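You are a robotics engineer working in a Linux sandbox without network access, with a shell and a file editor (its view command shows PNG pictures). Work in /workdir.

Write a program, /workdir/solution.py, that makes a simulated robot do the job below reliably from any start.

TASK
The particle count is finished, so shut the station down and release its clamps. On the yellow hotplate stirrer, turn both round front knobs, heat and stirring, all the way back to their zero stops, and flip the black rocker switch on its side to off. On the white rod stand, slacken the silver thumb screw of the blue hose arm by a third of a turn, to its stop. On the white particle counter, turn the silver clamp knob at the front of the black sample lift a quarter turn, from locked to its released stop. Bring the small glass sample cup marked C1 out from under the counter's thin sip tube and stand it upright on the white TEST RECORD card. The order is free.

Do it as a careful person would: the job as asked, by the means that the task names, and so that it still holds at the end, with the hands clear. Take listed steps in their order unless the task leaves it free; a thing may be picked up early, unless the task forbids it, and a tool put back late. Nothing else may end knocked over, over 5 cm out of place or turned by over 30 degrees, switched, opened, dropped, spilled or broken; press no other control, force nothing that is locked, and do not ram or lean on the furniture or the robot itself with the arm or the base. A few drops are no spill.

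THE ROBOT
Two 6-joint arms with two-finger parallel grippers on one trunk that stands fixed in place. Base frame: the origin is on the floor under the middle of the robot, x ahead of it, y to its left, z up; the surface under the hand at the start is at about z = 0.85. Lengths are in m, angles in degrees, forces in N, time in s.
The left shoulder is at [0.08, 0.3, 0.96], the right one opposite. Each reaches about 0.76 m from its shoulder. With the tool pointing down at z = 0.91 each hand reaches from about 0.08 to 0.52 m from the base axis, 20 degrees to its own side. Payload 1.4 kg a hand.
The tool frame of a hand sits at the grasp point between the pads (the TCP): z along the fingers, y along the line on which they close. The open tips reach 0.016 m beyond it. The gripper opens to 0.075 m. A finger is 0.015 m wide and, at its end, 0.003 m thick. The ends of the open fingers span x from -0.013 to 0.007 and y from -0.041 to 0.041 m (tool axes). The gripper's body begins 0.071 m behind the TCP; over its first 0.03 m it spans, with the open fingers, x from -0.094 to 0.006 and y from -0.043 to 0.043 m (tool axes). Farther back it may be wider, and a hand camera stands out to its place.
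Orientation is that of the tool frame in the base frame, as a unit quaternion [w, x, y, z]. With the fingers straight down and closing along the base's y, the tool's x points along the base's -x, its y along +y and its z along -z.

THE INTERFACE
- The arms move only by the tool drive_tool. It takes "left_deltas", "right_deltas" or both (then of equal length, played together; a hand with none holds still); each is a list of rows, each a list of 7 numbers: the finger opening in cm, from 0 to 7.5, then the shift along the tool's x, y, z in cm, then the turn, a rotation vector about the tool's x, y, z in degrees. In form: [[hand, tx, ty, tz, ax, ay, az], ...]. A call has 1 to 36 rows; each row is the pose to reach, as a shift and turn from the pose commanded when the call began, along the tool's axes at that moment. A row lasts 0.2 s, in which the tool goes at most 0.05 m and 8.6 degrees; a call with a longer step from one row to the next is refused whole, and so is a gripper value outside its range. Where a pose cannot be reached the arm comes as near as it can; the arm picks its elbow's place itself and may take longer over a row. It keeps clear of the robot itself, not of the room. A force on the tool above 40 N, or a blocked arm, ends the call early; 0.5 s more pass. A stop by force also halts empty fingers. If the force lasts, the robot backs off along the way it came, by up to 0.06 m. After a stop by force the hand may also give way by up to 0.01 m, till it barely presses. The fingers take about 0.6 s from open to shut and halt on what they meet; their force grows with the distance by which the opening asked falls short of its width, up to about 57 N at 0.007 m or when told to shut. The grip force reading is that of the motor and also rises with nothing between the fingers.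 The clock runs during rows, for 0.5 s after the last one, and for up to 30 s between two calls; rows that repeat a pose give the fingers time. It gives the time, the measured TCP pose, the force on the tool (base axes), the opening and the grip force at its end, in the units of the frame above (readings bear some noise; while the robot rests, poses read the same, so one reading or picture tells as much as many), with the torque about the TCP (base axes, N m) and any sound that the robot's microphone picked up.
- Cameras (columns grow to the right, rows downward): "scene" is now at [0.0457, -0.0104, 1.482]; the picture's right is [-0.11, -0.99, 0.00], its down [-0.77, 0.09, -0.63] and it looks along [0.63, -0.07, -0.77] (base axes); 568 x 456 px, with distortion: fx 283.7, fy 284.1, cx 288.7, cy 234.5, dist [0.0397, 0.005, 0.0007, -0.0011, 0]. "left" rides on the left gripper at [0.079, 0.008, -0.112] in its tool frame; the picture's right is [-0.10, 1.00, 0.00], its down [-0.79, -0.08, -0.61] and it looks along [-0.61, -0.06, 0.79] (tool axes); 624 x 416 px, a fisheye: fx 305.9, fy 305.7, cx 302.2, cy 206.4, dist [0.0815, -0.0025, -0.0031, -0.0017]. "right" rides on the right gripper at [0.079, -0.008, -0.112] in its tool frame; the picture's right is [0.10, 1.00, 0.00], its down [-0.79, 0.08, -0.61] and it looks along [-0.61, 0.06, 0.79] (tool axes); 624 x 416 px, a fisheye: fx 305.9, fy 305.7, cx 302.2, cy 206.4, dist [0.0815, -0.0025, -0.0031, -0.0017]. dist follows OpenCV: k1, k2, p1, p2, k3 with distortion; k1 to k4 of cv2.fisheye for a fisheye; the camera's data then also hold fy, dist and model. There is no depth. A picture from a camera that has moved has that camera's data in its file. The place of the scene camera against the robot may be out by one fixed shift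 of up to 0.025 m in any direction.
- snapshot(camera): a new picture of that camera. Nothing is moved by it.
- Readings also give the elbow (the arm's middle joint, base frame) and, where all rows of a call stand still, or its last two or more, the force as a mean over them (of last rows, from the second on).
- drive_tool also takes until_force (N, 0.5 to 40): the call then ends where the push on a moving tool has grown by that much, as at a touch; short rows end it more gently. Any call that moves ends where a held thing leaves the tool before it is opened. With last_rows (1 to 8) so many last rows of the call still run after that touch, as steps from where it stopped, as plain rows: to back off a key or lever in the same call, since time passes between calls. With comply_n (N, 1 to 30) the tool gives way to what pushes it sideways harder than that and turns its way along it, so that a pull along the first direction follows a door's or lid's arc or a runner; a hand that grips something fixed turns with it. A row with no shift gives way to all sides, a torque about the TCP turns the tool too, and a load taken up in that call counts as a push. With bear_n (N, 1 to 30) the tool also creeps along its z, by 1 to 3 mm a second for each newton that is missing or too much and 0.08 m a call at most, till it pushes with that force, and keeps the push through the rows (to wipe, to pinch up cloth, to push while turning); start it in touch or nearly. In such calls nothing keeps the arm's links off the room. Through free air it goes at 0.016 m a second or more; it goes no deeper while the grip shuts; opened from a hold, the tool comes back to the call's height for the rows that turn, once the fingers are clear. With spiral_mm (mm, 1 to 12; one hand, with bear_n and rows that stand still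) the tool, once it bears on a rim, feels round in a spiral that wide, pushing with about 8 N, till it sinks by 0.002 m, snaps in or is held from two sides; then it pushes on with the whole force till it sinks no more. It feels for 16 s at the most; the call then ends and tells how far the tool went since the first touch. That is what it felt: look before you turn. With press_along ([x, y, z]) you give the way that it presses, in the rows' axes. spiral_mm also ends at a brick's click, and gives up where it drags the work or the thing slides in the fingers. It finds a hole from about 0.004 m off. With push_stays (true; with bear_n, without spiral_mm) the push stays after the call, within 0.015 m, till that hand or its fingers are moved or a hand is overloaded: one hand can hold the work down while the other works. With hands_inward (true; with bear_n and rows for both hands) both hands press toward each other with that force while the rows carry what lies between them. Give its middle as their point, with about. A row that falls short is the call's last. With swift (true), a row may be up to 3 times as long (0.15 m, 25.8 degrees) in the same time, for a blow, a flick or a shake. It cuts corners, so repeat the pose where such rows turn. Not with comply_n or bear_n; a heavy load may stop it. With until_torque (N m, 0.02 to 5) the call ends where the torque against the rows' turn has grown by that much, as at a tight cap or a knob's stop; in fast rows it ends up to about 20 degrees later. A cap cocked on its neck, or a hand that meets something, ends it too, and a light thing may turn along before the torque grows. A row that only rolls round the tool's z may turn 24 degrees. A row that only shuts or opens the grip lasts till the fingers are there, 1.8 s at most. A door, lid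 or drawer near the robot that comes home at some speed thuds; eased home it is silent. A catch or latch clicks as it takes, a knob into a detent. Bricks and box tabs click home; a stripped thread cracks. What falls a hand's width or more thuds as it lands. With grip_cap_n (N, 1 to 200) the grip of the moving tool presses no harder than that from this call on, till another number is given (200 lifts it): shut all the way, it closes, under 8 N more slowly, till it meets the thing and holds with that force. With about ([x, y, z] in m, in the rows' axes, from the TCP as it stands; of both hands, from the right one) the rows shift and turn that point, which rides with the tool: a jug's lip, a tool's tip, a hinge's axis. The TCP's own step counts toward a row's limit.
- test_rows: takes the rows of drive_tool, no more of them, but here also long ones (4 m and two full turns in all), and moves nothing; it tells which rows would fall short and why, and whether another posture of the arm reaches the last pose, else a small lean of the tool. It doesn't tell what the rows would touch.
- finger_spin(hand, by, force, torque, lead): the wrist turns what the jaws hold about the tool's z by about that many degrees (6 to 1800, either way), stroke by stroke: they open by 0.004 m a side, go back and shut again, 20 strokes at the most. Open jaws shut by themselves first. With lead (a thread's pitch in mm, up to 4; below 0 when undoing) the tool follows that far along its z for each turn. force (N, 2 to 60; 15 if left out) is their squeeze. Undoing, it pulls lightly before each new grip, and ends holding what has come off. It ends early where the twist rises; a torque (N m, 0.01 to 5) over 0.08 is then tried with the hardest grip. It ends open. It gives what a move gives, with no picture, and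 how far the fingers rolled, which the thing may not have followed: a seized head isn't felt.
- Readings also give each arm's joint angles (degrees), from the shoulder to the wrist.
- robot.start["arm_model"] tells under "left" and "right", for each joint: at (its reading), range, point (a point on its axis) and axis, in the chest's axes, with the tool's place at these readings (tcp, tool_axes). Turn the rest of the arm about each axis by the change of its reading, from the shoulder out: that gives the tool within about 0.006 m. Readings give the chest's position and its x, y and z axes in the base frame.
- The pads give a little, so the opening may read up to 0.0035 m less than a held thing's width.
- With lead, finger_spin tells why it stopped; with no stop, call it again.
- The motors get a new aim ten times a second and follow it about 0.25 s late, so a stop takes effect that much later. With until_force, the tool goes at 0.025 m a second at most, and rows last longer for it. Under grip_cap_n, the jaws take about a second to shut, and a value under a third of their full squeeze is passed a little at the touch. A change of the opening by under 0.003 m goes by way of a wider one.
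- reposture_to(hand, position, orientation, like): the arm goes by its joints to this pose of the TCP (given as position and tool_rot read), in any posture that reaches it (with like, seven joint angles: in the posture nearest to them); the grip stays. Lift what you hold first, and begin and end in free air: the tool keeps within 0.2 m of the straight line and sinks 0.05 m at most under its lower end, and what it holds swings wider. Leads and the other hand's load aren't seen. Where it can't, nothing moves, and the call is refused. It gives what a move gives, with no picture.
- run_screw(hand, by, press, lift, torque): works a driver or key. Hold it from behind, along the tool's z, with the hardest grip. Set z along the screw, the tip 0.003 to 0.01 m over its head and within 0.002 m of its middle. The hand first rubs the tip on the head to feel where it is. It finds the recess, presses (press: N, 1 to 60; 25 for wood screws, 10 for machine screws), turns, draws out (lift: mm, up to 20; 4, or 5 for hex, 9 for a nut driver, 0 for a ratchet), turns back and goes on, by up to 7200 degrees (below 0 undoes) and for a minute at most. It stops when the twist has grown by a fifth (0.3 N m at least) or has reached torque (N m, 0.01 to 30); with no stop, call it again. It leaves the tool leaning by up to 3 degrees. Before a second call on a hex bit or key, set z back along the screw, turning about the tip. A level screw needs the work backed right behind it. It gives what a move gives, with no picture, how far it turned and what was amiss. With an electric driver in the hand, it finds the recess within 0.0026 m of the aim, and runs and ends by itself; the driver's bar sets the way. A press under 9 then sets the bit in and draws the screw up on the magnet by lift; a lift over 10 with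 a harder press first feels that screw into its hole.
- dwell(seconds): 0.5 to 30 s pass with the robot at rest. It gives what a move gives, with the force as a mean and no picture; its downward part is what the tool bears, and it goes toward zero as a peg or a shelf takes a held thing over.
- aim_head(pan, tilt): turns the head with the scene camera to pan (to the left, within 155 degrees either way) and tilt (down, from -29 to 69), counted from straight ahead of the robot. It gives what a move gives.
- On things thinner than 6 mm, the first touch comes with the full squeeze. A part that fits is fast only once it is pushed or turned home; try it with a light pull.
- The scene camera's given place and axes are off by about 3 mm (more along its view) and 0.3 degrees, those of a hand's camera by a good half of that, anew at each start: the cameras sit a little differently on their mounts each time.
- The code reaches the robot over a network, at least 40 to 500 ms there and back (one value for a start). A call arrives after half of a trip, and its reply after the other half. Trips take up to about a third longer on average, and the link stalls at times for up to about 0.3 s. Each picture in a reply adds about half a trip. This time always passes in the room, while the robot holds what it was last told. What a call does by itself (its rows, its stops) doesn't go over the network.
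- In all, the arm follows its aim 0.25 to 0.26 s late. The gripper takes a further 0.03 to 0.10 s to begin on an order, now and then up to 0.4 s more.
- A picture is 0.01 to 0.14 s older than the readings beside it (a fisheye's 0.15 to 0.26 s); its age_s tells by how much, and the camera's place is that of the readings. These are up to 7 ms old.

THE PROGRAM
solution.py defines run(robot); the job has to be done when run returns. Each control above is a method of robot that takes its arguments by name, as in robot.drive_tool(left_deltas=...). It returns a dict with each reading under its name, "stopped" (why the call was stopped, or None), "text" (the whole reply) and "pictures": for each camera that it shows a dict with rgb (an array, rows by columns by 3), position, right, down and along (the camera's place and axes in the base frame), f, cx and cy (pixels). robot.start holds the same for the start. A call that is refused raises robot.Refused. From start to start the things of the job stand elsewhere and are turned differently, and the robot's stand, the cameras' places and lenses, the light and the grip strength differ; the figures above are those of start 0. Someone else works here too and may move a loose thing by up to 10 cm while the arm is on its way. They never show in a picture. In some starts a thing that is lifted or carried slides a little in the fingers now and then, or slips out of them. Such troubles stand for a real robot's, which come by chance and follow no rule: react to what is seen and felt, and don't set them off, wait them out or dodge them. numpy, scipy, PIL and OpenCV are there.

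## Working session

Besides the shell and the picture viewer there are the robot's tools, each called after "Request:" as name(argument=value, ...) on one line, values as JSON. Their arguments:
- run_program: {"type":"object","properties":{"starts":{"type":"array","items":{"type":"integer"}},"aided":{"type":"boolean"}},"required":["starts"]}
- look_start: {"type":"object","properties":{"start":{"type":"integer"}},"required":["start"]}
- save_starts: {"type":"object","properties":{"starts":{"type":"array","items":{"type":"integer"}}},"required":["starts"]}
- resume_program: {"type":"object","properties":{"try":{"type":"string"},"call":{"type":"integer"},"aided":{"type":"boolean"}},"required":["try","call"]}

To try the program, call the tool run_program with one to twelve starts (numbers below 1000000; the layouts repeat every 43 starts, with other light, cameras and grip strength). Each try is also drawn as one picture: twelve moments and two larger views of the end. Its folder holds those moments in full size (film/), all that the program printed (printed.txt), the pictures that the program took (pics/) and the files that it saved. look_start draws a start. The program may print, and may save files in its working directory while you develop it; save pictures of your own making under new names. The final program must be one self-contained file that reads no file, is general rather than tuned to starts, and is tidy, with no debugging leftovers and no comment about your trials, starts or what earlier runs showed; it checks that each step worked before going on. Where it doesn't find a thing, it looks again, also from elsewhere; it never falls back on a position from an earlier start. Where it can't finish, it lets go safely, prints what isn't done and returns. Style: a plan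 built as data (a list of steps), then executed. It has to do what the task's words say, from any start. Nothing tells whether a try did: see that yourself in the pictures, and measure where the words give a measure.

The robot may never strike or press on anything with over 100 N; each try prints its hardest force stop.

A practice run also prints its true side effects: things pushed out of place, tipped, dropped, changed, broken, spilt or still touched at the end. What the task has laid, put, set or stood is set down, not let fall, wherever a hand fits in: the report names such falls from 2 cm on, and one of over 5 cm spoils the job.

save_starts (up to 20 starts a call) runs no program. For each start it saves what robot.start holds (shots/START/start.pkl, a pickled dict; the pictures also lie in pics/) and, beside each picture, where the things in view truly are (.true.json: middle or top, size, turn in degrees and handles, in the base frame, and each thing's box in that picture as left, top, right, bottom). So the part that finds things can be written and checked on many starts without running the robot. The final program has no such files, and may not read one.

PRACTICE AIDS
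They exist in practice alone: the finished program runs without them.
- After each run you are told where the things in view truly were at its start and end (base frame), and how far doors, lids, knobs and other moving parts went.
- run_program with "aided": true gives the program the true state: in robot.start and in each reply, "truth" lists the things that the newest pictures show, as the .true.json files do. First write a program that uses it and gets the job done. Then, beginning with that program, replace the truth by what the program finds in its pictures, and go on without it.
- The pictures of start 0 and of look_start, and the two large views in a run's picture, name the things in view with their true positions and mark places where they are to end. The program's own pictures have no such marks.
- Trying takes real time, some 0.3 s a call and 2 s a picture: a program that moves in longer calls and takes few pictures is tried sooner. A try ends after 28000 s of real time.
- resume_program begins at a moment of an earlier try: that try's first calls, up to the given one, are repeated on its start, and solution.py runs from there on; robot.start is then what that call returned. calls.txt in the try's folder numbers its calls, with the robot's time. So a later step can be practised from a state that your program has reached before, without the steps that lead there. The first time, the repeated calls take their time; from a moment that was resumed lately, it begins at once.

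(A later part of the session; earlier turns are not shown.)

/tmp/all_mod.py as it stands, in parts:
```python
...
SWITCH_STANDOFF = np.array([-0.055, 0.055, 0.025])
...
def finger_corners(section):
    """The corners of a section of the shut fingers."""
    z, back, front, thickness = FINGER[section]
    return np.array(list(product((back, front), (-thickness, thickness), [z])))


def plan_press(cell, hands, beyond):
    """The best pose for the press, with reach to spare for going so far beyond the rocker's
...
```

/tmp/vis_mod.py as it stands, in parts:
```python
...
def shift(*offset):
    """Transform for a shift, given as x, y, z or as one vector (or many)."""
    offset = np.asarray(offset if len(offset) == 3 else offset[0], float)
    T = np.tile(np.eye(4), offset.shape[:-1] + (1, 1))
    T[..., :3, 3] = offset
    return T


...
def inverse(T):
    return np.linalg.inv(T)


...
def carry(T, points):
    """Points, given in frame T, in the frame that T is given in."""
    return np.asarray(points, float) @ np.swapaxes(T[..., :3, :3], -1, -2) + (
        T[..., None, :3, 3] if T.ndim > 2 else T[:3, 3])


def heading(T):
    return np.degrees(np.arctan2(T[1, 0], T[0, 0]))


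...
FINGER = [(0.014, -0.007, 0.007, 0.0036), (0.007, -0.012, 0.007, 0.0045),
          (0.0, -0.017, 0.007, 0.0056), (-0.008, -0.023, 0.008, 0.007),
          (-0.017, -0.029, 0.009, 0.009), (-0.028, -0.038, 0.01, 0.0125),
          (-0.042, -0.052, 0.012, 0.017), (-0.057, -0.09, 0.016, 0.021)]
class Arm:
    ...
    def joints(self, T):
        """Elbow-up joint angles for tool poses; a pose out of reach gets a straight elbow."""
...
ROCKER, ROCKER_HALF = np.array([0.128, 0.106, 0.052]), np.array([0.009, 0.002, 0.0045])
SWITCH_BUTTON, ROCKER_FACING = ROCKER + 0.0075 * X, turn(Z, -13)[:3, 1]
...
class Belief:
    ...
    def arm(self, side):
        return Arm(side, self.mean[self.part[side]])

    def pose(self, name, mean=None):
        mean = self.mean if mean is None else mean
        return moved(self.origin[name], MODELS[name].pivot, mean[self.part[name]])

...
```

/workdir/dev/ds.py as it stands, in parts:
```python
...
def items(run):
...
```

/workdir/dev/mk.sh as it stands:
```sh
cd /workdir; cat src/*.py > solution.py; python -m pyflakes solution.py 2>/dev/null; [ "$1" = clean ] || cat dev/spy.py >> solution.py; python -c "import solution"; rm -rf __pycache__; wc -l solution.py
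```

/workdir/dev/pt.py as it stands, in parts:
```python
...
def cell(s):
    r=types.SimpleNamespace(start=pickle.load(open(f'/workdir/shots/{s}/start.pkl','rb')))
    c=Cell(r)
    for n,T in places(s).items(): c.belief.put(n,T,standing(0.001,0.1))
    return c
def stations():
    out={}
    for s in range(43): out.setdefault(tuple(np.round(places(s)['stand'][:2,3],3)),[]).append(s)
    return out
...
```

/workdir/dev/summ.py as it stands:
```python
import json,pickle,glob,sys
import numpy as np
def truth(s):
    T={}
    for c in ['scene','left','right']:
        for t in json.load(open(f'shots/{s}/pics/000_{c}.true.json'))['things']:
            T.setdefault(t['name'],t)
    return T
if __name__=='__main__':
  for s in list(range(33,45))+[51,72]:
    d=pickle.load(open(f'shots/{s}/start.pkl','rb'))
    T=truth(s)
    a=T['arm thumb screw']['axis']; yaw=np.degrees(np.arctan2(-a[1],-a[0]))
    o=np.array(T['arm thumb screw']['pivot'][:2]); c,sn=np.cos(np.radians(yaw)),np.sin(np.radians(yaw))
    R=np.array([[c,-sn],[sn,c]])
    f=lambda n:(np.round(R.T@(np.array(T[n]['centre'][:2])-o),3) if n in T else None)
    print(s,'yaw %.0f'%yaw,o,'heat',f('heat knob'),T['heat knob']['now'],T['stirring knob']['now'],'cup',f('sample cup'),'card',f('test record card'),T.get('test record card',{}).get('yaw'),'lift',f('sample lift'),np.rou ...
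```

```bash
cd /workdir; cat src/e_hand.py src/f_plans.py
```

```text
# ---------------------------------------------------------------- moving an arm

FOLDED = np.array([[-30.0, 125.0, 60.0], [-10.0, 100.0, 60.0], [-30.0, 105.0, 30.0]])
ROWS_PER_CALL = 32
MOST_NUDGES = 10
# Degrees by which the joints give way to one N m.
SOFTNESS = np.array([0.7, 0.7, 0.7, 1.4, 5.7, 5.7])


def drag(q):
    """Friction leaves each joint this many degrees behind its command, in the way it last moved.
    The shoulder's grows with the weight that it holds out."""
    slants = np.radians(np.cumsum(q[..., 1:4], -1) - [0, FOREARM_BEND, 0])
    load = np.maximum(np.sin(slants) @ [0.43, 0.28, 0.13], 0.3)
    return np.array([0.22, 0.15, 0.42, 0.25, 0.2, 0.15]) + load[..., None] * np.eye(6)[1]


def joint_line(start, end, step):
    count = int(np.abs(end - start).max() / step) + 1
    return start + np.linspace(0, 1, count + 1)[:, None] * (end - start)


def find_route(arm, start, end, opening, solids, wanted_gap):
    """Postures between which straight joint moves keep the arm clear; None if there are none."""
    gaps = np.minimum(wanted_gap, arm.clearance([start, end], opening, solids) - 0.003)

    def retreats(q):
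        poses = [shift(0, 0, up) @ drawn_back(arm.tool(q), back)
                 for up, back in ((0, 0.06), (0.06, 0), (0.06, 0.08), (0.14, 0.08))]
        found = np.r_[arm.joints(poses), [[q[0], *fold, 0, q[5] * k] for fold in FOLDED for k in (1, 0)]]
        return [q] + list(found[joint_room(found) > 0])

    def clear(a, b):
        line = joint_line(a, b, 3.0)
        from_ends = [np.abs(line - q).max(1) for q in (start, end)]
        need = np.min([gap + 0.0006 * np.maximum(far - 6, 0) for gap, far in zip(gaps, from_ends)], axis=0)
        return (arm.clearance(line, opening, solids) >= np.minimum(need, wanted_gap)).all()

    outs = [q for q in retreats(start) if clear(start, q)]
    ins = [q for q in retreats(end) if clear(q, end)]
    routes = [np.array([start, a, b, end]) for a in outs for b in ins]
    for route in sorted(routes, key=lambda r: np.linalg.norm(np.diff(r, axis=0), axis=1).sum()):
        if clear(route[1], route[2]):
            return [b for a, b in zip(route, route[1:]) if np.any(a != b)]


class Hand:
    """One arm. Poses are those believed true; postures are joint angles as the motors have them.

    `target` is the posture in which the arm is expected to rest under the present command.
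    """

    def __init__(self, cell, side):
        self.cell, self.side = cell, side
        self.motors = Arm(side)
        self.target = self.joints
        self.way = np.zeros(6)
        self.grip = FULL_OPENING
        self.has_seen = set()

    def read(self, name):
        return self.cell.reading[f"{self.side}_{name}"]

    @property
    def arm(self):
        return self.cell.belief.arm(self.side)

    @property
    def reported(self):
        w, x, y, z = self.read("tool_rot")
        return shift(self.read("position")) @ turn(Rotation.from_quat([x, y, z, w]).as_rotvec(degrees=True))

    @property
    def joints(self):
        return self.motors.joints(self.reported)

    @property
    def pose(self):
        return self.arm.tool(self.joints)

    @property
    def aim(self):
        return self.arm.tool(self.target)

    @property
    def lag(self):
        """Where the tool is, seen from where it is aimed (base axes)."""
        return self.pose[:3, 3] - self.aim[:3, 3]

    @property
    def levers(self):
        """How far the tool goes for one degree of each joint."""
        return (self.arm.tool(self.joints + 0.01 * np.eye(6)) - self.pose)[:, :3, 3] / 0.01

    def holds(self, width):
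        return abs(self.read("opening") - width) < 0.006

    def command(self, postures, **options):
        """One call that takes the motors' command from the first posture through the others."""
        poses = self.motors.tool(postures)
        steps = inverse(poses[0]) @ poses[1:]
        rows = np.c_[np.full(len(steps), 100 * self.grip), 100 * steps[:, :3, 3], rotvec(steps)]
        self.cell.call("drive_tool", **{f"{self.side}_deltas": rows.tolist()}, **options)
        if self.cell.reading["stopped"]:
            self.target, self.way = self.joints, np.zeros(6)
            raise Trouble(f"the {self.side} arm stopped: {self.cell.reading['stopped']}")

    def move(self, postures, **options):
        """Drive through postures, leading each joint by its friction."""
        for first in range(0, len(postures), ROWS_PER_CALL):
            q = np.array([self.target, *postures[first:first + ROWS_PER_CALL]])
            ways = [self.way]
            for step in np.diff(q, axis=0):
                ways.append(np.clip(ways[-1] + step / 0.12, -1, 1))
            self.command(q + drag(q) * ways, **options)
            self.target, self.way = q[-1], ways[-1]

    def glide(self, T, step=0.015):
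        postures = self.arm.joints([*between(self.aim, T, step), T])
        if joint_room(postures[-1]) < -2:
            raise Trouble(f"the {self.side} arm does not reach so far")
        self.move(postures)

    def swing_to(self, angle, step):
        """Turn the whole arm about its base, to this angle of its first joint."""
        self.move(joint_line(self.target, np.r_[angle, self.target[1:]], step))

    def trim(self, point, tolerance):
        """Nudge the tool to a point. The nudges are damped, since joints that work against
        each other at full stretch would throw it up or down by their friction."""
        tolerance *= max(60 / self.joints[2], 1)
        for count in range(MOST_NUDGES):
            q = self.target = self.joints
            levers, miss = self.levers, point - self.pose[:3, 3]
            nudge = levers @ np.linalg.solve(levers.T @ levers + 0.004 ** 2 * np.eye(3), miss)
            if np.linalg.norm(nudge @ levers) < tolerance * (1 + count / MOST_NUDGES):
                break
            self.command(q + np.outer([0, 0.5, 1], nudge))
            self.way = np.clip(self.way + (q + nudge - self.joints) / drag(q), -1, 1)
            self.target = self.joints
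        if np.linalg.norm(point - self.pose[:3, 3]) > tolerance + 0.005:
            raise Trouble(f"the {self.side} arm does not get to its place")

    def settle(self, T, step=0.015, tolerance=0.0014):
        """Go to T in free air, and take out what the soft joints leave over."""
        self.target = self.joints
        self.glide(T, step)
        self.trim(T[:3, 3], tolerance)

    def travel(self, end):
        """Go to a posture round everything that is known; by a wide berth until the hand's
        camera has shown where the hand truly is."""
        q = self.target = self.joints
        for gap in (0.03, 0.015) if self.has_seen else (0.06, 0.04):
            route = find_route(self.arm, q, end, self.grip, self.cell.solids(), gap)
            if route is not None:
                break
        else:
            raise Trouble(f"there is no clear way for the {self.side} arm")
        postures = []
        for stop in route:
            line = joint_line(q, stop, 0.5)
            steps = inverse(self.motors.tool(line[:-1])) @ self.motors.tool(line[1:])
            rows = np.cumsum(np.maximum(np.linalg.norm(steps[:, :3, 3], axis=1) / 0.028,
                                        np.linalg.norm(rotvec(steps), axis=1) / 5.3))
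            marks = np.linspace(0, rows[-1], int(rows[-1]) + 2)[1:-1]
            postures += [*line[1:][np.searchsorted(rows, marks)], stop, stop]
            q = stop
        self.move(postures)
        self.target = self.joints

    def go_to(self, T):
        self.travel(self.arm.joints(T))

    def park(self, outward=25.0):
        posture = np.array([outward if self.side == "left" else -outward, -48, 128, 50, 0, 0])
        if np.abs(self.joints - posture).max() > 5:
            self.travel(posture)

    def squeeze(self, force):
        self.grip = 0.0
        self.move([self.target] * 6, grip_cap_n=force)

    def push(self, force):
        """Push for a moment on what the tool touches (force in base axes); returns its pose meanwhile."""
        before, self.target = self.target, self.target + SOFTNESS * np.degrees(self.levers @ force)
        self.command(np.linspace(before, self.target, 9) + drag(before) * self.way)
        pose = self.pose
        self.relax()
        return pose

    def lower_until_it_rests(self, expected_z, step=0.003):
        """Lower what the hand holds until it stops following; the tool should be at about
        `expected_z` then."""
        while self.aim[2, 3] > expected_z - 0.03:
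            before = self.pose[2, 3]
            self.glide(shift(0, 0, -step) @ self.aim)
            stalled = before - self.pose[2, 3] < 0.4 * step
            if stalled and (self.pose[2, 3] < expected_z + 0.003 or self.lag[2] > 0.006):
                return
        raise Trouble("what the hand holds finds no rest")

    def relax(self):
        """Bring the command to where the arm is, so that it strains neither way."""
        with suppress(Trouble):
            self.command(np.linspace(self.target + drag(self.target) * self.way, self.joints, 5))
        self.target, self.way = self.joints, np.zeros(6)

    def let_go(self, widest):
        """Take the load off the arm, open the fingers and draw straight back."""
        self.relax()
        self.grip = min(widest, self.read("opening") + 0.024)
        for _ in range(4):
            with suppress(Trouble):
                self.move([self.target] * 3)
            if self.read("opening") > self.grip - 0.004:
                break
        self.target = self.joints
        postures = self.arm.joints(between(self.aim, drawn_back(self.aim, 0.07), 0.012))
        self.move(postures[np.minimum.accumulate(joint_room(postures)) > -2])


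# ---------------------------------------------------------------- choosing grasps

FINGER_GAP = 0.011
BRUSH = 0.002
NEAR, FAR = 0.03, 0.08


def strain(q):
    """The cost of postures near a joint limit, or so stretched that the tool is hard to place."""
    room = joint_room(q)
    cost = 0.6 * np.maximum(12 - room, 0) + 0.03 * np.maximum(55 - q[..., 2], 0) ** 2
    return np.where(room > 0, cost, np.inf)


def tightness(gap, least=0.0):
    """The cost of passing a solid so closely."""
    return np.where(gap > least, 3000 * np.maximum(0.007 - gap, 0), np.inf)


def rate(arm, stages, opening, solids):
    """For moves given by their tool poses at some stages: the worst strain and the least clearance."""
    strains, gaps = np.zeros(len(stages[0])), np.full(len(stages[0]), AMPLE_GAP)
    for poses in stages:
        alive = np.flatnonzero(np.isfinite(strains) & (gaps > -2 * BRUSH))
        if len(alive):
            q = arm.joints(poses[alive])
            strains[alive] = np.maximum(strains[alive], strain(q))
            q, alive = q[np.isfinite(strains[alive])], alive[np.isfinite(strains[alive])]
        if len(alive):
            gaps[alive] = np.minimum(gaps[alive], arm.clearance(q, opening, solids))
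    return strains, gaps


def cost_of(arm, stages, opening, solids, least_gap=0.0):
    strains, gaps = rate(arm, stages, opening, solids)
    return strains + tightness(gaps, least_gap)


def way_in(poses):
    """The stages of a straight way in along the fingers."""
    return [drawn_back(poses, back) for back in (0, NEAR / 2, NEAR, FAR)]


@dataclass
class Stroke:
    """One grip on a dial: the tool's pose in the dial's frame, and how far it can turn."""
    hand: Hand
    grasp: np.ndarray
    degrees: float


def plan_stroke(cell, hands, dial, wanted, sink):
    """The best grip for turning a dial anticlockwise by up to `wanted` degrees and then
    lowering it by `sink`."""
    rolls = np.arange(180, -180, -5)
    grips = [(lean, tilt, short) for lean in dial.leans
             for tilt, short in ((0, 0.007), (0, 0.0105), (7, 0.009), (-7, 0.009))]
    solids = cell.solids(without=dial.name)
    best, best_cost = None, np.inf
    for hand, (lean, tilt, short) in product(hands, grips):
        style = 0.25 * abs(lean) + abs(tilt) + 1500 * (short - 0.007) + 2 * (hand is not cell.working)
        if style > best_cost:
            continue
        grasps = turn(Z, rolls) @ turn(Y, lean) @ turn(X, tilt) @ shift(0, 0, -short)
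        poses = cell.pose(dial.device) @ dial.frame @ grasps
        turning = cost_of(hand.arm, [poses], dial.width, solids)
        if np.isinf(turning).all():
            continue
        entering = leaving = cost_of(hand.arm, way_in(poses), dial.width + 2 * FINGER_GAP, solids)
        if sink:
            leaving = np.maximum(entering, cost_of(hand.arm, way_in(shift(0, 0, -sink) @ poses), 0, []))
        for count in range(int(np.ceil(wanted / 5)), 1, -1):
            costs = np.max([np.roll(turning, -k) for k in range(count + 1)], axis=0)
            costs += np.maximum(entering, np.roll(leaving, -count)) + style + 0.02 * np.abs(rolls - 2.5 * count)
            if 5 * count < wanted:
                costs += 15 + 0.45 * (wanted - 5 * count)
            first = np.argmin(costs)
            if costs[first] < best_cost:
                best, best_cost = Stroke(hand, grasps[first], min(5 * count, wanted)), costs[first]
    if best is None:
        raise Trouble(f"the {dial.name} is out of reach")
    return best


PRESS_GAP = 0.014
SWITCH_STANDOFF = np.array([-0.055, 0.055, 0.025])


@dataclass
class Press:
    """The tool's pose on the hotplate with the shut fingertips on the switch."""
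    hand: Hand
    touch: np.ndarray


def swing(arm, hotplate, distance):
    """The turn of the whole arm about its base that takes the fingers so far out from the switch.
    Unlike a straight move, it keeps their height."""
    lever = np.cross(Z, carry(hotplate, SWITCH_BUTTON) - arm.base[:3, 3]) @ hotplate[:3, 1]
    return arm.base @ turn(Z, np.degrees(distance / lever)) @ inverse(arm.base)


def finger_corners(section):
    """The corners of a section of the shut fingers."""
    z, back, front, thickness = FINGER[section]
    return np.array(list(product((back, front), (-thickness, thickness), [z])))


def plan_press(cell, hands, beyond):
    """The best pose for the press, with reach to spare for going so far beyond the rocker's
    rear end. The fingers must slant enough to leave its front half room to come out."""
    pitch, yaw, roll = grid(np.arange(10, 46, 2.5), np.arange(-50, -12, 2.5), np.arange(-100, 21, 20))
    turns = aim(pitch, yaw, roll)
    tip, flank = ((carry(turns, finger_corners(section)) @ ROCKER_FACING).min(1) for section in (0, 3))
    slant = np.degrees(np.arcsin((flank - tip) / (FINGER[0][0] - FINGER[3][0]) / 1.25))
    inward = unit((-ROCKER_FACING @ turns[:, :3, :3])[:, :2])
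    contact = np.c_[np.clip(0.009 * inward, *finger_corners(0)[[0, -1], :2]), np.full(len(turns), TIP_Z)]
    touches = (shift(SWITCH_BUTTON) @ turns @ shift(-contact))[slant > -5]
    style = (0.4 * np.maximum(10 - slant, 0) ** 2 + 0.2 * np.abs(slant - 13)
             + 0.05 * np.hypot(pitch - 25, roll + 100))[slant > -5]
    pose, choices = cell.pose("hotplate") @ shift(beyond * X), []
    for hand in hands:
        stages = [T @ touches for T in (shift(-0.012 * Z) @ pose, swing(hand.arm, pose, PRESS_GAP) @ pose,
                                        pose @ shift(SWITCH_STANDOFF))]
        strains, gaps = rate(hand.arm, stages, 0, cell.solids())
        costs = style + strains + tightness(gaps + 0.004, 0.004)
        choices.append((costs.min(), Press(hand, touches[np.argmin(costs)])))
    cost, press = min(choices, key=lambda choice: choice[0])
    if np.isinf(cost):
        raise Trouble("the switch is out of reach")
    return press


LIFT_OFF = 0.002
# The cup goes low, but high enough to clear the card even if it slides down in the fingers.
CARRY_HEIGHT = 0.038
LONGEST_STRETCH = 0.07
PLATFORM_FRONT = np.array([-0.03, 0.099])


@dataclass
class Haul:
    """A move of the cup: the tool's pose on the cup, and where the cup is to stand."""
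    hand: Hand
    grasp: np.ndarray
    opening: float
    goal: np.ndarray
    to_card: bool


def on_platform(cell, cup):
    """Whether the cup stands on the lift's platform, or hangs over it."""
    foot = np.r_[cup[:2, 3], BENCH_Z + PLATFORM_Z / 2]
    return PLATFORM.placed(cell.pose("counter")).distance(foot) < 0


def card_middle(cell):
    return cell.pose("card")[:3, 3] + CARD_THICKNESS * Z


def plan_haul(cell, hands):
    """The best way to take the cup to the card, or first to a spot where it is easier to grip."""
    pitch, yaw, short, height = grid([22, 26, 30, 34, 38, 42, 48, 56, 68], np.arange(-78, 79, 6),
                                     [0.002, 0.007, 0.011], [0.024, 0.02])
    grasps = turn(Z, yaw) @ shift(-short[:, None] * X + height[:, None] * Z) @ aim(pitch)
    style = 0.15 * np.abs(pitch - 48) + 40000 * short ** 2 + 250 * (0.024 - height)
    counter, cup, card = cell.pose("counter"), cell.pose("cup"), card_middle(cell)
    choices = []
    for hand, opening in product(hands, (FULL_OPENING, 0.069, 0.064)):
        costs = (cost_of(hand.arm, way_in(cup @ grasps), opening, cell.solids(without="cup"), -BRUSH)
                 + style + 100 * (FULL_OPENING - opening) + tightness(opening / 2 - CUP_RADIUS) / 2
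                 + 0.05 * np.abs(hand.arm.joints(cup @ grasps)[:, 4]))
        choices += [(costs[k], hand, grasps[k], opening) for k in np.flatnonzero(np.isfinite(costs))]
    choices = sorted(choices, key=lambda choice: choice[0])[:150]
    goals = [(0, card)]
    front = carry(counter, [*PLATFORM_FRONT, PLATFORM_Z])
    if on_platform(cell, cup) and np.linalg.norm(front - cup[:3, 3]) > 0.015:
        goals.append((10, front))
    goals += [(40 + 40 * part, np.r_[(card + part * (cup[:3, 3] - card))[:2], BENCH_Z]) for part in (0.25, 0.5)]
    best, best_cost = None, np.inf
    for detour, goal in goals:
        for cost, hand, grasp, opening in choices:
            if cost + detour > best_cost:
                break
            extra, _ = plan_way(cell, hand, cup, grasp, goal)
            if cost + detour + extra < best_cost:
                best, best_cost = Haul(hand, grasp, opening, goal, goal is card), cost + detour + extra
    if best is None:
        raise Trouble("the cup cannot be taken to the card")
    return best


def raised(cup):
    return shift(0, 0, BENCH_Z + CARRY_HEIGHT - cup[2, 3]) @ cup


def plan_way(cell, hand, cup, grasp, goal):
    """The cost of an upright carry to just over `goal`, and the cup's poses at the stops on
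    the way; no stops where there is no way."""
    arm, solids, counter = hand.arm, cell.solids(without="cup"), cell.pose("counter")
    lifted, end = shift(0, 0, LIFT_OFF) @ cup, shift(goal - cup[:3, 3]) @ cup
    if on_platform(cell, end):
        stops = [lifted, shift(0, 0, LIFT_OFF) @ end]
        return (0.0, stops) if way_is_clear(arm, stops + [end], grasp, solids) else (np.inf, [])
    way_out = [raised(cup)]
    if on_platform(cell, cup):
        out = shift(-(carry(inverse(counter), cup[:3, 3])[0] + 0.064 + CUP_RADIUS) * counter[:3, 0])
        way_out = [lifted, out @ lifted, out @ raised(cup)]
    twists = np.arange(-120, 121, 10)
    ends = end @ turn(Z, twists)
    costs = 0.05 * np.abs(twists) + cost_of(
        arm, [ends @ grasp, drawn_back(ends @ grasp, 0.06)], FULL_OPENING, solids)
    for k in [k for k in np.argsort(costs)[:3] if np.isfinite(costs[k])]:
        stops = [*way_out, *between(way_out[-1], raised(ends[k]), LONGEST_STRETCH, angle=40)]
        if way_is_clear(arm, stops, grasp, solids):
            return costs[k], stops
    return np.inf, []


def way_is_clear(arm, way, grasp, solids):
    cups = np.concatenate([between(a, b, 0.015) for a, b in zip(way, way[1:])])
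    if np.isinf(cost_of(arm, [cups @ grasp], 2 * CUP_RADIUS, solids, -2 * BRUSH)).any():
        return False
    skin = carry(cups, np.r_[ring(CUP_RADIUS, 0.005)[::10], ring(CUP_RADIUS, 0.03)[::10]])
    return all(solid.distance(skin).min() > 0 for solid in solids)


def plan_views(cell, hand, pose, sight):
    """Tool poses from which the hand camera sees a thing well, each with its cost."""
    pitch, yaw, roll, back = grid(
        sight.pitch + np.array([0, 12, -12, 24, -24]), np.arange(-60, 61, 15),
        [0, 25, -25], sight.back + np.array([0, 0.04, 0.08, -0.03]))
    poses = pose @ shift(sight.point) @ aim(pitch, yaw, roll) @ shift(-back[:, None] * Z)
    strains, gap = rate(hand.arm, [poses], FULL_OPENING, cell.solids())
    wanted_gap = 0.04 if hand.has_seen else 0.065
    costs = (0.5 * np.abs(pitch - sight.pitch) + 0.35 * np.abs(yaw) + 0.3 * np.abs(roll) + strains
             + 200 * np.abs(back - sight.back) + 1500 * np.maximum(wanted_gap - gap, 0))
    views = []
    for k in np.argsort(costs):
        if len(views) < 4 and np.isfinite(costs[k]) and gap[k] > 0.65 * wanted_gap and all(
                np.linalg.norm(rotvec(inverse(T) @ poses[k])) > 20 for _, T in views):
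            views.append((costs[k], poses[k]))
    return views
```

```bash
cd /workdir; cat src/g_cell.py src/d3_belief.py; cat dev/spy.py; cat dev/sw.sh; diff dev/src_036/h_steps.py src/h_steps.py; diff dev/src_036/f_plans.py src/f_plans.py
```

```text
# ---------------------------------------------------------------- the robot and its looking

# How far outward the arms are parked, and how the head is turned from its first pan and tilt.
OVERVIEWS = [(25, 0, 0), (-30, 0, 0), (25, 25, -6), (25, -25, -6), (25, 0, -20), (-30, 55, -6), (-30, -55, -6)]
CUP_SPREAD = standing(0.016, 0.1, height=0.0015)
CARD_SPREAD = standing(0.018, 1.5)


class Cell:
    """The robot, its latest readings, and what it believes about the things."""

    def __init__(self, robot):
        self.robot = robot
        self.reading = robot.start
        self.first_gaze = self.gaze = tuple(robot.start["head pan, tilt"])
        self.belief = Belief()
        self.hands = [Hand(self, side) for side in SIDES]
        self.working = None
        self.screw_turned = 0.0

    def call(self, control, **arguments):
        try:
            self.reading = getattr(self.robot, control)(**arguments)
        except self.robot.Refused as refusal:
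            raise Trouble(f"{control} was refused: {refusal}") from refusal

    def pose(self, name):
        return self.belief.pose(name)

    def solids(self, without=None):
        """Everything known that an arm has to keep clear of."""
        solids = [BENCH, TRUNK]
        for name in self.belief.origin:
            pose = self.pose(name)
            solids += [solid.placed(pose) for solid in SOLIDS[name] if solid.name != without]
            if name == "stand":
                solids.append(STAND_FOOT.placed(on_bench(*pose[:2, 3], heading(pose))))
        return solids

    def use(self, hand):
        """Let a hand work next; the other one is parked first."""
        for other in self.hands:
            if other is not hand:
                other.park()
        self.working = hand

    def picture(self, hand=None):
        """A picture from a hand's camera, or else from the head's."""
        camera = hand.side if hand else "scene"
        self.call("dwell", seconds=0.5)
        picture = Picture(camera, self.robot.snapshot(camera=camera)["pictures"][camera])
        if hand:
            picture.ride_on(hand.reported, hand.joints, hand.read("opening"))
        self.belief.take_in(picture)
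        for other in self.hands:
            if other is not hand:
                centres, radii = other.arm.balls(other.joints, other.read("opening"))
                picture.hide_balls(centres[0], radii)
        return picture

    def overviews(self):
        """One head picture after another, with the arms and the head placed anew for each."""
        for outward, pan, tilt in OVERVIEWS:
            for hand in self.hands:
                hand.park(outward)
            gaze = self.first_gaze[0] + pan, self.first_gaze[1] + tilt
            if gaze != self.gaze:
                self.call("aim_head", pan=gaze[0], tilt=gaze[1])
                self.belief.blur(self.belief.part["scene"], 0.3 * HEAD_SPREAD)
                self.gaze = gaze
            yield self.picture()

    def cup_spots(self, middle, reach):
        """Poses spread over the platform and the bench, at which to look for the cup."""
        counter = self.pose("counter")
        steps = 0.07 * np.arange(-(reach // 0.07), reach // 0.07 + 1)
        return np.array([counter @ shift(-0.007, y, PLATFORM_Z) for y in (0.06, 0.12)] + [
            on_bench(middle[0] + x, middle[1] + y, heading(counter)) @ shift(0, 0, CARD_THICKNESS / 2)
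            for x, y in product(steps, steps)])

    def makes_out(self, picture, name):
        """Whether a picture shows a thing where it was, or not far off; the belief learns from it."""
        belief = self.belief
        if name == "card":
            x, y, yaw = grid(*[(-0.09, 0, 0.09)] * 2, np.arange(0, 360, 9))
            spots = self.pose(name) @ shift(np.c_[x, y, 0 * x]) @ turn(Z, yaw)
            return (belief.search(picture, name, [self.pose(name)], standing(0.008, 3))
                    or belief.search(picture, name, spots, CARD_SPREAD))
        if name != "cup":
            return belief.observe(picture, name) or belief.observe(picture, name, doubt=1.0)
        middle = self.pose(name if name in belief.origin else "counter")[:3, 3]
        return belief.search(picture, name, self.cup_spots(middle, 0.15), CUP_SPREAD)

    def measure(self, hand, name):
        """Measure a thing with a hand's camera, from where the hand is."""
        picture = self.picture(hand)
        if not self.makes_out(picture, name):
            raise Trouble(f"the {name} is not to be seen from the {hand.side} hand")
        hand.has_seen.add(name)
        return picture

    def inspect(self, name, read=None, hands=None):
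        """Measure a thing from one place after another, until that and `read(picture)` succeed."""
        views = [(cost + 10 * (hand is not self.working), hand, T) for hand in hands or self.hands
                 for cost, T in plan_views(self, hand, self.viewpoint(name), SIGHTS[name])]
        reason = "it is out of reach"
        for _, hand, T in sorted(views, key=lambda view: view[0])[:2 if name == "card" else 4]:
            try:
                self.use(hand)
                hand.grip = FULL_OPENING
                hand.go_to(T)
                picture = self.measure(hand, name)
                return read(picture) if read else None
            except Trouble as trouble:
                reason = trouble
        raise Trouble(f"no good look at the {name}: {reason}")

    def viewpoint(self, name):
        """The frame from which a thing is looked at; the card has no front of its own."""
        pose = self.pose(name)
        return on_bench(*pose[:2, 3], heading(self.pose("counter"))) if name == "card" else pose

    def prepared(self, name, plan, *arguments):
        """A plan for one of the hands, made after that hand has had a look at the thing."""
        choice = plan(self, self.hands, *arguments)
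        if name not in choice.hand.has_seen:
            self.inspect(name, hands=[choice.hand])
            choice = plan(self, [choice.hand], *arguments)
        self.use(choice.hand)
        return choice


# ---------------------------------------------------------------- what is believed about robot and things

# Standard deviations (m, degrees). The last six of an arm or of the head are play, which
# changes from picture to picture.
ARM_SPREAD = np.r_[0.008, 0.005, 0.004, [0.4] * 3, 0.5, 0.8, 0.8, 3, 2, 3, [0.0013] * 3, [0.45] * 3]
HEAD_SPREAD = np.r_[[0.012] * 3, [0.4] * 3, [0.002] * 3, [0.15] * 3]
LEAST_SUPPORT = 22


def standing(across, yaw, height=0.001):
    """Standard deviations of the pose of a thing that stands upright."""
    return np.array([across, across, height, 0.15, 0.15, yaw])


class Belief:
    """A Kalman filter over the errors of the arms and of the head, and the poses of the things."""

    def __init__(self):
        self.spreads = {"left": ARM_SPREAD, "right": ARM_SPREAD, "scene": HEAD_SPREAD,
                        **{name: standing(0.012, 3) for name in MODELS}}
        ends = np.cumsum([len(spread) for spread in self.spreads.values()])
        self.part = {name: np.arange(end - len(spread), end)
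                     for (name, spread), end in zip(self.spreads.items(), ends)}
        self.mean = np.zeros(ends[-1])
        self.covariance = np.diag(np.concatenate(list(self.spreads.values())) ** 2)
        self.origin = {}
        self.posture = {}
        self.star_turned = 0.0

    def arm(self, side):
        return Arm(side, self.mean[self.part[side]])

    def pose(self, name, mean=None):
        mean = self.mean if mean is None else mean
        return moved(self.origin[name], MODELS[name].pivot, mean[self.part[name]])

    def camera(self, picture, mean):
        errors = mean[self.part[picture.camera]]
        if picture.camera in SIDES:
            return Arm(picture.camera, errors).tool(picture.joints) @ picture.mount
        return moved(picture.reported, 0 * X, errors[:6] + errors[6:])

    def blur(self, indices, spread, keep=1.0):
        self.mean[indices] *= keep
        self.covariance[indices] *= keep
        self.covariance[:, indices] *= keep
        self.covariance[indices, indices] += np.square(spread)

    def put(self, name, pose, spread):
        """Start afresh with a thing, from a guess at its pose."""
        self.origin[name] = pose
        self.blur(self.part[name], spread, keep=0.0)

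    def lower(self, name, distance, spread):
        """A thing has sunk by about this much."""
        self.origin[name] = shift(0, 0, -distance) @ self.origin[name]
        self.blur(self.part[name][2:3], spread)

    def take_in(self, picture):
        """Allow for the play that has changed since this camera's last picture."""
        keep = 0.0
        if picture.camera in SIDES:
            before = self.posture.get(picture.camera, picture.joints)
            keep = 0.75 * np.exp(-np.linalg.norm(picture.joints - before) / 25)
            self.posture[picture.camera] = picture.joints
        self.blur(self.part[picture.camera][-6:],
                  self.spreads[picture.camera][-6:] * np.sqrt(1 - keep ** 2), keep)
        picture.frame = self.camera(picture, self.mean)

    def apparent_step(self, picture, name, mean):
        """How far from its expected pose a thing would seem to be if `mean` were true, and
        how that changes with the state."""
        pivot, expected = MODELS[name].pivot, self.pose(name)

        def step(state):
            T = picture.frame @ inverse(self.camera(picture, state)) @ self.pose(name, state)
            return np.r_[carry(T, pivot) - carry(expected, pivot), rotvec(T @ inverse(expected))]

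        here, slopes = step(mean), np.zeros((6, len(mean)))
        for k in np.r_[self.part[picture.camera], self.part[name]]:
            slopes[:, k] = (step(mean + 1e-5 * np.eye(len(mean))[k]) - here) / 1e-5
        return here, slopes

    def fit(self, picture, name, guesses=None):
        """Fit a thing within what is unknown about it; None where it is not made out."""
        model = MODELS[name]
        edges, share = (model.near, model.near_share) if picture.fisheye else (model.far, model.far_share)
        if name == "counter":
            edges = np.r_[edges, star_edges(self.star_turned)]
        slopes = self.apparent_step(picture, name, self.mean)[1]
        fit = fit_edges(picture, edges, model.pivot, self.pose(name) if guesses is None else guesses,
                        slopes @ self.covariance @ slopes.T)
        return fit if fit.share > share and fit.support > LEAST_SUPPORT else None

    def update(self, picture, name, fit):
        mean = self.mean
        for _ in range(3):
            step, slopes = self.apparent_step(picture, name, mean)
            expected = slopes @ self.covariance @ slopes.T
            gain = self.covariance @ slopes.T @ inverse(expected)
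            mean = self.mean + gain @ (fit.step - step + slopes @ (mean - self.mean))
        self.covariance -= gain @ (expected - fit.covariance) @ gain.T
        self.covariance = (self.covariance + self.covariance.T) / 2
        self.mean = mean
        picture.frame = self.camera(picture, mean)

    def observe(self, picture, name, doubt=0.0):
        """Learn from a thing in a picture, if it is made out there. `doubt` widens the search."""
        before = self.covariance.copy()
        for part in (picture.camera, name):
            self.blur(self.part[part], doubt * self.spreads[part])
        fit = self.fit(picture, name)
        if fit:
            self.update(picture, name, fit)
        else:
            self.covariance = before
        return fit

    def search(self, picture, name, guesses, spread):
        """As observe(), for a thing that may be anywhere near any of the guesses."""
        before = self.mean.copy(), self.covariance.copy(), dict(self.origin)
        self.put(name, guesses[len(guesses) // 2], spread)
        fit = self.fit(picture, name, guesses)
        if fit:
            self.put(name, moved(fit.guess, MODELS[name].pivot, fit.step * [1, 1, 0, 0, 0, 1]), 2 * spread)
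            fit = self.observe(picture, name)
        if not fit:
            self.mean, self.covariance, self.origin = before
        return fit




# ---- development logging
import pickle, traceback, time
LOG = []
TRUTH = {}
def _where(n=4):
    return '>'.join(x.name for x in traceback.extract_stack()[:-2] if x.filename == __file__ and x.name not in ('run', 'attempt', 'move', 'follow', 'call', 'g', '<genexpr>', '<lambda>', '_obs', '_follow', '_say', 'command', '_where'))[-60:]
class Spy:
    def __init__(s, r): s.r = r; s.start = r.start; s.Refused = r.Refused; s.n = 0; s.last = r.start
    def __getattr__(s, k):
        f = getattr(s.r, k)
        def g(**kw):
            out = f(**kw); s.n += 1
            for t in out.get('truth') or []: TRUTH[t['name']] = t
            e = dict(kind=k, n=s.n, kw=kw, out={a: b for a, b in out.items() if a != 'pictures'}, where=_where())
            if k == 'snapshot': e['reading'] = s.last
            else: s.last = e['out']
            if out.get('stopped'): print('STOPPED', s.n, out['stopped'])
            for l in out.get('text', '').split('\n'):
                if 'sound' in l or 'heard' in l or 'short' in l: print('  !', s.n, l)
            LOG.append(e); return out
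        return g
def _say(self, point=None):
    print('%3d %6.1f %s %-40s lag %s rot %s el %.0f op %.1f F %s z %.4f' % (self.cell.robot.n, self.cell.reading['time'], self.side[0], _where()[-40:], np.round(1000 * (self.lag if point is None else self.pose[:3, 3] - point), 1), np.round(rotvec(inverse(self.aim) @ self.pose), 1), self.joints[2], 1000 * self.read('opening'), self.read('wrist_force'), self.pose[2, 3]))
_m0, _t0 = Hand.move, Hand.trim
def _follow(self, postures, **kw):
    _m0(self, postures, **kw); _say(self)
def _obs(self, point, tolerance):
    n = self.cell.robot.n
    try: _t0(self, point, tolerance)
    finally:
        if self.cell.robot.n > n: print('    trimmed x%d' % (self.cell.robot.n - n), np.round(1000 * (self.pose[:3, 3] - point), 1))
Hand.move, Hand.trim = _follow, _obs
_fe0 = fit_edges
def fit_edges(picture, edges, pivot, guesses, covariance):
    t = time.process_time(); f = _fe0(picture, edges, pivot, guesses, covariance)
    name = [n for n, m in MODELS.items() if m.pivot == pivot][0]; m = MODELS[name]
    ok = f.share > (m.near_share if picture.fisheye else m.far_share) and f.support > LEAST_SUPPORT
    print('%3d   FIT %s %s %s %.2f %3.0f m2 %.1f step %s n %d %.1fs' % (SPY.n, picture.camera, name, 'ok' if ok else 'BAD', f.share, f.support, f.step @ inverse(covariance) @ f.step, np.round(f.step * [1000, 1000, 1000, 1, 1, 1], 1), len(np.reshape(guesses, (-1, 4, 4))), time.process_time() - t))
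    LOG.append(dict(kind='fit', n=SPY.n, name=name, ok=ok, frame=picture.frame, pose=moved(f.guess, pivot, f.step), share=f.share, support=f.support, covariance=covariance, guesses=guesses, star=CELL.belief.star_turned, camera=picture.camera))
    return f
def _wrap(name):
    f0 = globals()[name]
    def g(*a, **k):
        t = time.process_time(); r = f0(*a, **k)
        if isinstance(r, Stroke): d = '%s %.0f lean %.0f' % (r.hand.side, r.degrees, np.degrees(np.arccos(r.grasp[2, 2])))
        elif isinstance(r, Press): d = '%s %s' % (r.hand.side, np.round(r.touch[:3, 2], 2))
        elif isinstance(r, Haul): d = '%s %s op %.3f card %s cup in C %s' % (r.hand.side, np.round(r.grasp[:3, 2], 2), r.opening, r.to_card, np.round(carry(inverse(CELL.pose('counter')), CELL.pose('cup')[:3, 3]), 3))
        elif name == 'turn_dial': d = '%s %.1f %s' % (a[1].name, r[0], r[1])
        elif name == 'cup_is_on_card': d = '%s %s' % (r, np.round(1000 * carry(inverse(CELL.pose('card')), CELL.pose('cup')[:3, 3]), 1))
        elif name == 'tap': d = '%s(%s)' % (r, TRUTH.get('stirrer power switch', {}).get('now'))
        elif name == 'find_rocker': d = '%s(%s) %s' % (r[0], TRUTH.get('stirrer power switch', {}).get('now'), np.round(1000 * r[1][1:], 1))
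        else: d = r
        print('%3d   RES %s %s %.1fs' % (SPY.n, name, d, time.process_time() - t)); return r
    globals()[name] = g
for _n in ('pointer_angle', 'displays_lit', 'star_angle', 'turn_dial', 'plan_stroke', 'plan_press', 'tap', 'find_rocker', 'plan_haul', 'cup_is_on_card'): _wrap(_n)
def _ti(self, *a):
    Exception.__init__(self, *a); print('%3d   TROUBLE %s @ %s' % (SPY.n, a[0], _where()))
Trouble.__init__ = _ti
_ci = Cell.__init__
def _cell(self, robot):
    global CELL
    CELL = self; _ci(self, robot)
Cell.__init__ = _cell
_run = run
def run(robot):
    global SPY
    SPY = Spy(robot); LOG.clear()
    try:
        _run(SPY); CELL.picture()
        for side in SIDES: print('ARM', side, np.round(CELL.belief.mean[CELL.belief.part[side]][:12] * np.r_[[1000] * 3, [1] * 9], 1))
    finally: pickle.dump(LOG, open('log.pkl', 'wb')); print(' ' * 2500)
for r in "$@"; do printf "%s L%d: " ${r#runs/} $(( ${r##*start} % 43 )); grep -E "RES (tap|find_rocker|displays_lit)|TROUBLE|STOPPED|Not done" $r/printed.txt | awk '{ if ($2=="TROUBLE") printf "TR(%s %s %s %s %s) ", $5,$6,$7,$8,$9; else if ($3=="find_rocker") {$1=$2=$3=$NF=""; gsub(/ +/," "); printf "{%s} ", $0} else if ($3=="tap") printf "%s ", substr($4,1,1) substr($4,index($4,"(")); else if ($3=="displays_lit") printf "lit=%s ", $4; else printf "%s ", $0 }' | sed 's/(None)//g; s/-13\.0/x/g' | cut -c1-520; echo; done
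123,125c123,125
< # Only a short stretch of the rocker tips it right over, so its rear half is tapped at several
< # places, from front to back. The push (in the hotplate's axes) goes inward and to the rear.
< TAPS = np.array([-0.008, -0.0045, -0.001, 0.002])
---
> # Only a short stretch of the rocker tips it right over, so it is tapped at several places along
> # the line of sight, from front to back. The push (in the hotplate's axes) goes inward and to the rear.
> TAPS = np.linspace(-0.005, 0.0125, 6)
126a127
> ROCKER_OVER = -8
131,132c132,136
<     hand.settle(swing(hand.arm, hotplate, PRESS_GAP) @ touch, step=0.008)
<     hand.relax()
---
>     for _ in range(3):
>         hand.settle(swing(hand.arm, hotplate, PRESS_GAP) @ touch, step=0.008)
>         hand.relax()
>         if abs(hand.pose[2, 3] - touch[2, 3]) < 0.004:
>             break
142,148c146,150
<     """Press the rocker with the shut fingertips; a tap that slips off is given again."""
<     press = cell.prepared("hotplate", plan_press)
<     hand = press.hand
< 
<     def place(offset):
<         return cell.pose("hotplate") @ shift(offset) @ press.touch
< 
---
>     """Press the rocker with the shut fingertips; a tap that slips off is given again.
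>     Returns the rocker's tilt afterwards."""
>     press = cell.prepared("hotplate", plan_press, taps[2])
>     hand, hotplate = press.hand, cell.pose("hotplate")
>     standoff = hotplate @ shift(SWITCH_STANDOFF) @ press.touch
150,151c152,154
<     hand.go_to(place(SWITCH_STANDOFF))
<     cell.belief.observe(cell.picture(hand), "hotplate")
---
>     hand.go_to(standoff)
>     _, offset, sight = find_rocker(cell.picture(hand), hotplate)
>     touches = hotplate @ shift(offset + np.outer(taps, sight)) @ press.touch
153,156c156,159
<         hand.settle(place(0.4 * SWITCH_STANDOFF + PRESS_GAP * Y), tolerance=0.004)
<         for along in taps:
<             if not tap(hand, cell.pose("hotplate"), place(along * X)):
<                 tap(hand, cell.pose("hotplate"), place(along * X))
---
>         hand.settle(swing(hand.arm, hotplate, 2 * PRESS_GAP) @ drawn_back(touches[0], 0.015), tolerance=0.004)
>         for touch in touches[joint_room(hand.arm.joints(touches)) > 4]:
>             if not tap(hand, hotplate, touch):
>                 tap(hand, hotplate, touch)
158c161,162
<         hand.glide(place(SWITCH_STANDOFF))
---
>         hand.glide(standoff)
>     return find_rocker(cell.picture(hand), hotplate)[0]
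162,164c166,172
<     for farther in (0, 0.004):
<         press_switch(cell, TAPS + farther)
<         if not cell.inspect("hotplate", lambda picture: displays_lit(picture, cell.pose("hotplate"))):
---
>     for farther in (0, 0.005):
>         tilt = press_switch(cell, TAPS + farther)
>         if cell.inspect("hotplate", lambda picture: displays_lit(picture, cell.pose("hotplate"))):
>             reason = "the displays are still lit"
>         elif tilt > ROCKER_OVER:
>             reason = "the rocker is not right over"
>         else:
166c174
<     raise Trouble("the displays are still lit")
---
>     raise Trouble(reason)
86c86
< SWITCH_STANDOFF = np.array([-0.055, 0.04, 0.025])
---
> SWITCH_STANDOFF = np.array([-0.055, 0.055, 0.025])
109,111c109,111
< def plan_press(cell, hands):
<     """The best pose for the press. The fingers must slant enough to leave the rocker's
<     front half room to come out."""
---
> def plan_press(cell, hands, beyond):
>     """The best pose for the press, with reach to spare for going so far beyond the rocker's
>     rear end. The fingers must slant enough to leave its front half room to come out."""
121c121
<     pose, choices = cell.pose("hotplate"), []
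---
>     pose, choices = cell.pose("hotplate") @ shift(beyond * X), []
```

```bash
cd /workdir; cp dev/clean_036.py solution.py; bash dev/sw.sh runs/040_*; cat dev/p6.py; cat dev/tp.py; ls runs | tail -30
```

```text
040_start2151 L1: { 9(13.0) [-2.8 7.5] } T(12.8) T(12.8) T(10.8) { 7(10.8) [0. 6.8] } lit=True { 7(10.8) [0.2 7. ] } F(10.8) T(9.5) T(-10.0) F(-11.1) STOPPED 86 stopped in row 4 (right hand): the force on the tool passed its limit at 40 N (the readings are from after the stop); the commanded pose is now the measured one TR(arm stopped: stopped in row) { -11(-10.9) [0.8 8. ] } F(-11.7) T(-9.8) T(-4.7) { -9(-4.7) [0. 7.2] } lit=False 

040_start2191 L41: { 7(13.0) [-7.5 1.8] } T(13.0) T(13.0) T(12.8) T(x) T(x) T(x) { -11(x) [-6.8 1.8] } lit=False 

040_start3011 L1: { 9(13.0) [-3. 5.2] } T(13.0) F(13.0) F(13.0) T(12.9) T(11.5) { 7(11.5) [0.5 5.8] } lit=True { 7(11.5) [0.2 4.5] } F(5.6) T(4.9) T(-9.7) F(-9.8) F(-7.9) { -9(-7.9) [0.2 5.5] } lit=False 

040_start3015 L5: { 5(13.0) [2.3 1.5] } F(11.1) T(9.9) T(x) T(x) T(x) F(x) T(x) F(x) T(x) { -17(x) [3. 2.8] } lit=False 

040_start3016 L6: { 9(13.0) [6.5 1.8] } F(x) T(x) T(x) T(x) T(x) T(x) T(x) { -19(x) [7. 3.3] } lit=False 

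040_start3039 L29: { 7(13.0) [ 2.5 -0.5] } T(x) T(x) T(x) T(x) T(x) T(x) { -19(x) [4.2 0.5] } lit=False 

040_start3044 L34: { 5(13.0) [ 4. -1.2] } T(-7.4) T(x) T(x) F(x) T(x) T(x) T(x) { -19(x) [3.8 0.2] } lit=False 

040_start3054 L1: { 7(13.0) [6.5 7. ] } T(12.9) T(-11.2) F(-11.2) STOPPED 47 stopped in row 5 (right hand): the force on the tool passed its limit at 40 N (the readings are from after the stop); the commanded pose is now the measured one TR(arm stopped: stopped in row) { -11(-11.2) [6.5 7. ] } F(-11.6) T(2.5) T(2.1) T(-11.0) { -11(-11.0) [6.5 7.2] } lit=False 

040_start3097 L1: { 7(13.0) [3.8 2.8] } T(12.8) F(12.9) T(12.3) { 7(12.3) [7.5 3. ] } lit=True TR(is out of reach @) { 7(12.3) [6.5 0.8] } T(11.9) T(8.6) F(8.5) F(7.9) { -5(7.9) [ 9.2 14.5] } lit=True TR(is out of reach @) { 5(7.9) [6.8 0.2] } T(7.0) F(-12.1) T(-11.1) F(-11.6) T(-12.8) { -13(-12.8) [7.5 3.3] } lit=False 

040_start388 L1: { 7(13.0) [-0.8 5.8] } T(11.7) F(11.7) T(12.1) T(12.3) { 7(12.3) [1.5 5.2] } lit=True { 7(12.3) [2.5 4. ] } F(11.4) F(11.0) T(-10.2) T(-9.8) { -9(-9.8) [3.3 6.2] } lit=False 

from pt import *
for k,v in sorted(stations().items()):
  c=cell(v[0])
  for far in (0,0.005):
    p=plan_press(c,c.hands,TAPS[2]+far); T=p.touch
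    tip,flank=((carry(T,finger_corners(s))@ROCKER_FACING).min() for s in (0,3))
    slant=np.degrees(np.arcsin((flank-tip)/(FINGER[0][0]-FINGER[3][0])/1.25))
    H=c.pose('hotplate'); so=H@shift(SWITCH_STANDOFF)@T
    cam=carry(inverse(H)@so,(0.079,0,-0.112)); sight=ROCKER-cam; sight/=sight[0]
    Ts=H@shift(np.outer(TAPS+far,sight))@T; q=p.hand.arm.joints(Ts)
    w=p.hand.arm.joints(swing(p.hand.arm,H,2*PRESS_GAP)@drawn_back(Ts[0],0.015))
    if far==0 or p.hand.side=='right' or q[0,2]<60: print(np.array(k),len(v),p.hand.side[0],'sl %.1f'%slant,np.round(T[:3,2],2),'el',np.round(q[:,2]),'room',np.round(joint_room(q)[[0,-1]]),'way %.0f so %.0f'%(joint_room(w),joint_room(p.hand.arm.joints(so))),'gap',np.round(1000*p.hand.arm.clearance(q[[0,-1]],0,[s for s in c.solids() if s.name!='housing'])))
from v import *
import sys
for run in sys.argv[1:]:
    L=[e for e in pickle.load(open(run+'/log.pkl','rb')) if e['kind']=='drive_tool']
    print(run); side='right' if 'right_deltas' in [e for e in L if 'push' in e['where']][0]['kw'] else 'left'; A=Arm(side)
    T={t['name']:t for e in L for t in e['out'].get('truth') or []}
    a,b=np.array(T['heat knob']['centre']),np.array(T['stirring knob']['centre']); y=unit(a-b); R=np.c_[np.cross(y,Z),y,Z]
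    for i,e in enumerate(L):
        if 'push' in e['where'] and 'push' not in L[i-1]['where']:
            P=[H(x['out'],side).pose for x in L[i-3:i+3]]; p=[np.round(1000*(x[:3,3]-P[0][:3,3])@R,1) for x in P]
            sw=[t['now'] for x in L[i:i+3] for t in x['out']['truth'] if 'switch' in t['name']]
            print(e['n'],'relax',p[1],'in',p[2],'push',p[3],'off',p[4],'dq',np.round(A.joints(P[3])-A.joints(P[2]),1),sw)
036_start2186
036_start2187
036_start2189
036_start2190
036_start2191
036_start2192
037_start2151
037_start388
037_start44
038_start2151
038_start388
038_start431
039_start1022
039_start2151
039_start2191
039_start237
039_start266
039_start275
039_start388
039_start44
040_start2151
040_start2191
040_start3011
040_start3015
040_start3016
040_start3039
040_start3044
040_start3054
040_start3097
040_start388
```

```bash
cd /workdir; cat dev/pt.py; sh dev/mk.sh; cat > dev/p8.py <<'EOF'
from pt import *
S=stations()
for k,v in sorted(S.items()):
  if not any(s%43 in (1,5,41) for s in v): continue
  c=cell(v[0]); H=c.pose('hotplate'); print(k,v,np.round(H[:3,3],3),heading(H))
  for far in (0,0.004,0.008,0.012,0.016):
    try: p=plan_press(c,c.hands,far)
    except Trouble as t: print(far,t); continue
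    T=p.touch
    tip,flank=((carry(T,finger_corners(s))@ROCKER_FACING).min() for s in (0,3))
    slant=np.degrees(np.arcsin((flank-tip)/(FINGER[0][0]-FINGER[3][0])/1.25))
    so=H@shift(SWITCH_STANDOFF)@T
    cam=carry(inverse(H)@so,(0.079,0,-0.112)); sight=ROCKER-cam; sight/=sight[0]
    q=p.hand.arm.joints(H@shift(far*X)@T)
    print(far,p.hand.side,'sl %.1f'%slant,'z',np.round(T[:3,2],2),'x',np.round(T[:3,0],2),'q',np.round(q),'sight',np.round(sight,2))
EOF
cd dev; python p8.py
```

```text
import sys,os,time,pickle,types
sys.path.insert(0,'/workdir/dev')
open('/tmp/all_mod.py','w').write(''.join(open('/workdir/src/'+f).read() for f in sorted(os.listdir('/workdir/src')) if f.endswith('.py'))); sys.path.insert(0,'/tmp')
import all_mod
from all_mod import *
from summ import truth
np.set_printoptions(precision=3,suppress=True,linewidth=190)
def places(s):
    T=truth(s); a=T['arm thumb screw']['axis']; yaw=np.degrees(np.arctan2(-a[1],-a[0])); St=on_bench(*T['arm thumb screw']['pivot'][:2],yaw)
    P={'stand':St,'hotplate':St@shift(-0.117,0.157,0)@turn(Z,2.7),'counter':St@shift(-0.085,-0.386,0)}
    if 'sample cup' in T: c=T['sample cup']['centre']; P['cup']=shift(c[0],c[1],0.874)@turn(Z,yaw)
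    if 'test record card' in T: c=T['test record card']; P['card']=on_bench(*c['centre'][:2],c['yaw'])
    return P
def cell(s):
    r=types.SimpleNamespace(start=pickle.load(open(f'/workdir/shots/{s}/start.pkl','rb')))
    c=Cell(r)
    for n,T in places(s).items(): c.belief.put(n,T,standing(0.001,0.1))
    return c
def stations():
    out={}
    for s in range(43): out.setdefault(tuple(np.round(places(s)['stand'][:2,3],3)),[]).append(s)
    return out
if __name__=='__main__':
    for k,v in sorted(stations().items()): print(np.array(k),v)
    R=np.array([carry(inverse(P['counter']),P['card'][:3,3]) for P in map(places,range(43)) if 'card' in P]); print(len(R),R.min(0),R.max(0)); print(R[np.argsort(R[:,1])][:,:2].T)
1953 solution.pyTraceback (most recent call last):
  File "/workdir/dev/p8.py", line 2, in <module>
    S=stations()
  File "/workdir/dev/pt.py", line 21, in stations
    for s in range(43): out.setdefault(tuple(np.round(places(s)['stand'][:2,3],3)),[]).append(s)
                                                      ~~~~~~^^^
  File "/workdir/dev/pt.py", line 9, in places
    T=truth(s); a=T['arm thumb screw']['axis']; yaw=np.degrees(np.arctan2(-a[1],-a[0])); St=on_bench(*T['arm thumb screw']['pivot'][:2],yaw)
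  File "/workdir/dev/summ.py", line 6, in truth
    for t in json.load(open(f'shots/{s}/pics/000_{c}.true.json'))['things']:
                       ~~~~^^^^^^^^^^^^^^^^^^^^^^^^^^^^^^^^^^^^^
FileNotFoundError: [Errno 2] No such file or directory: 'shots/0/pics/000_scene.true.json'
```

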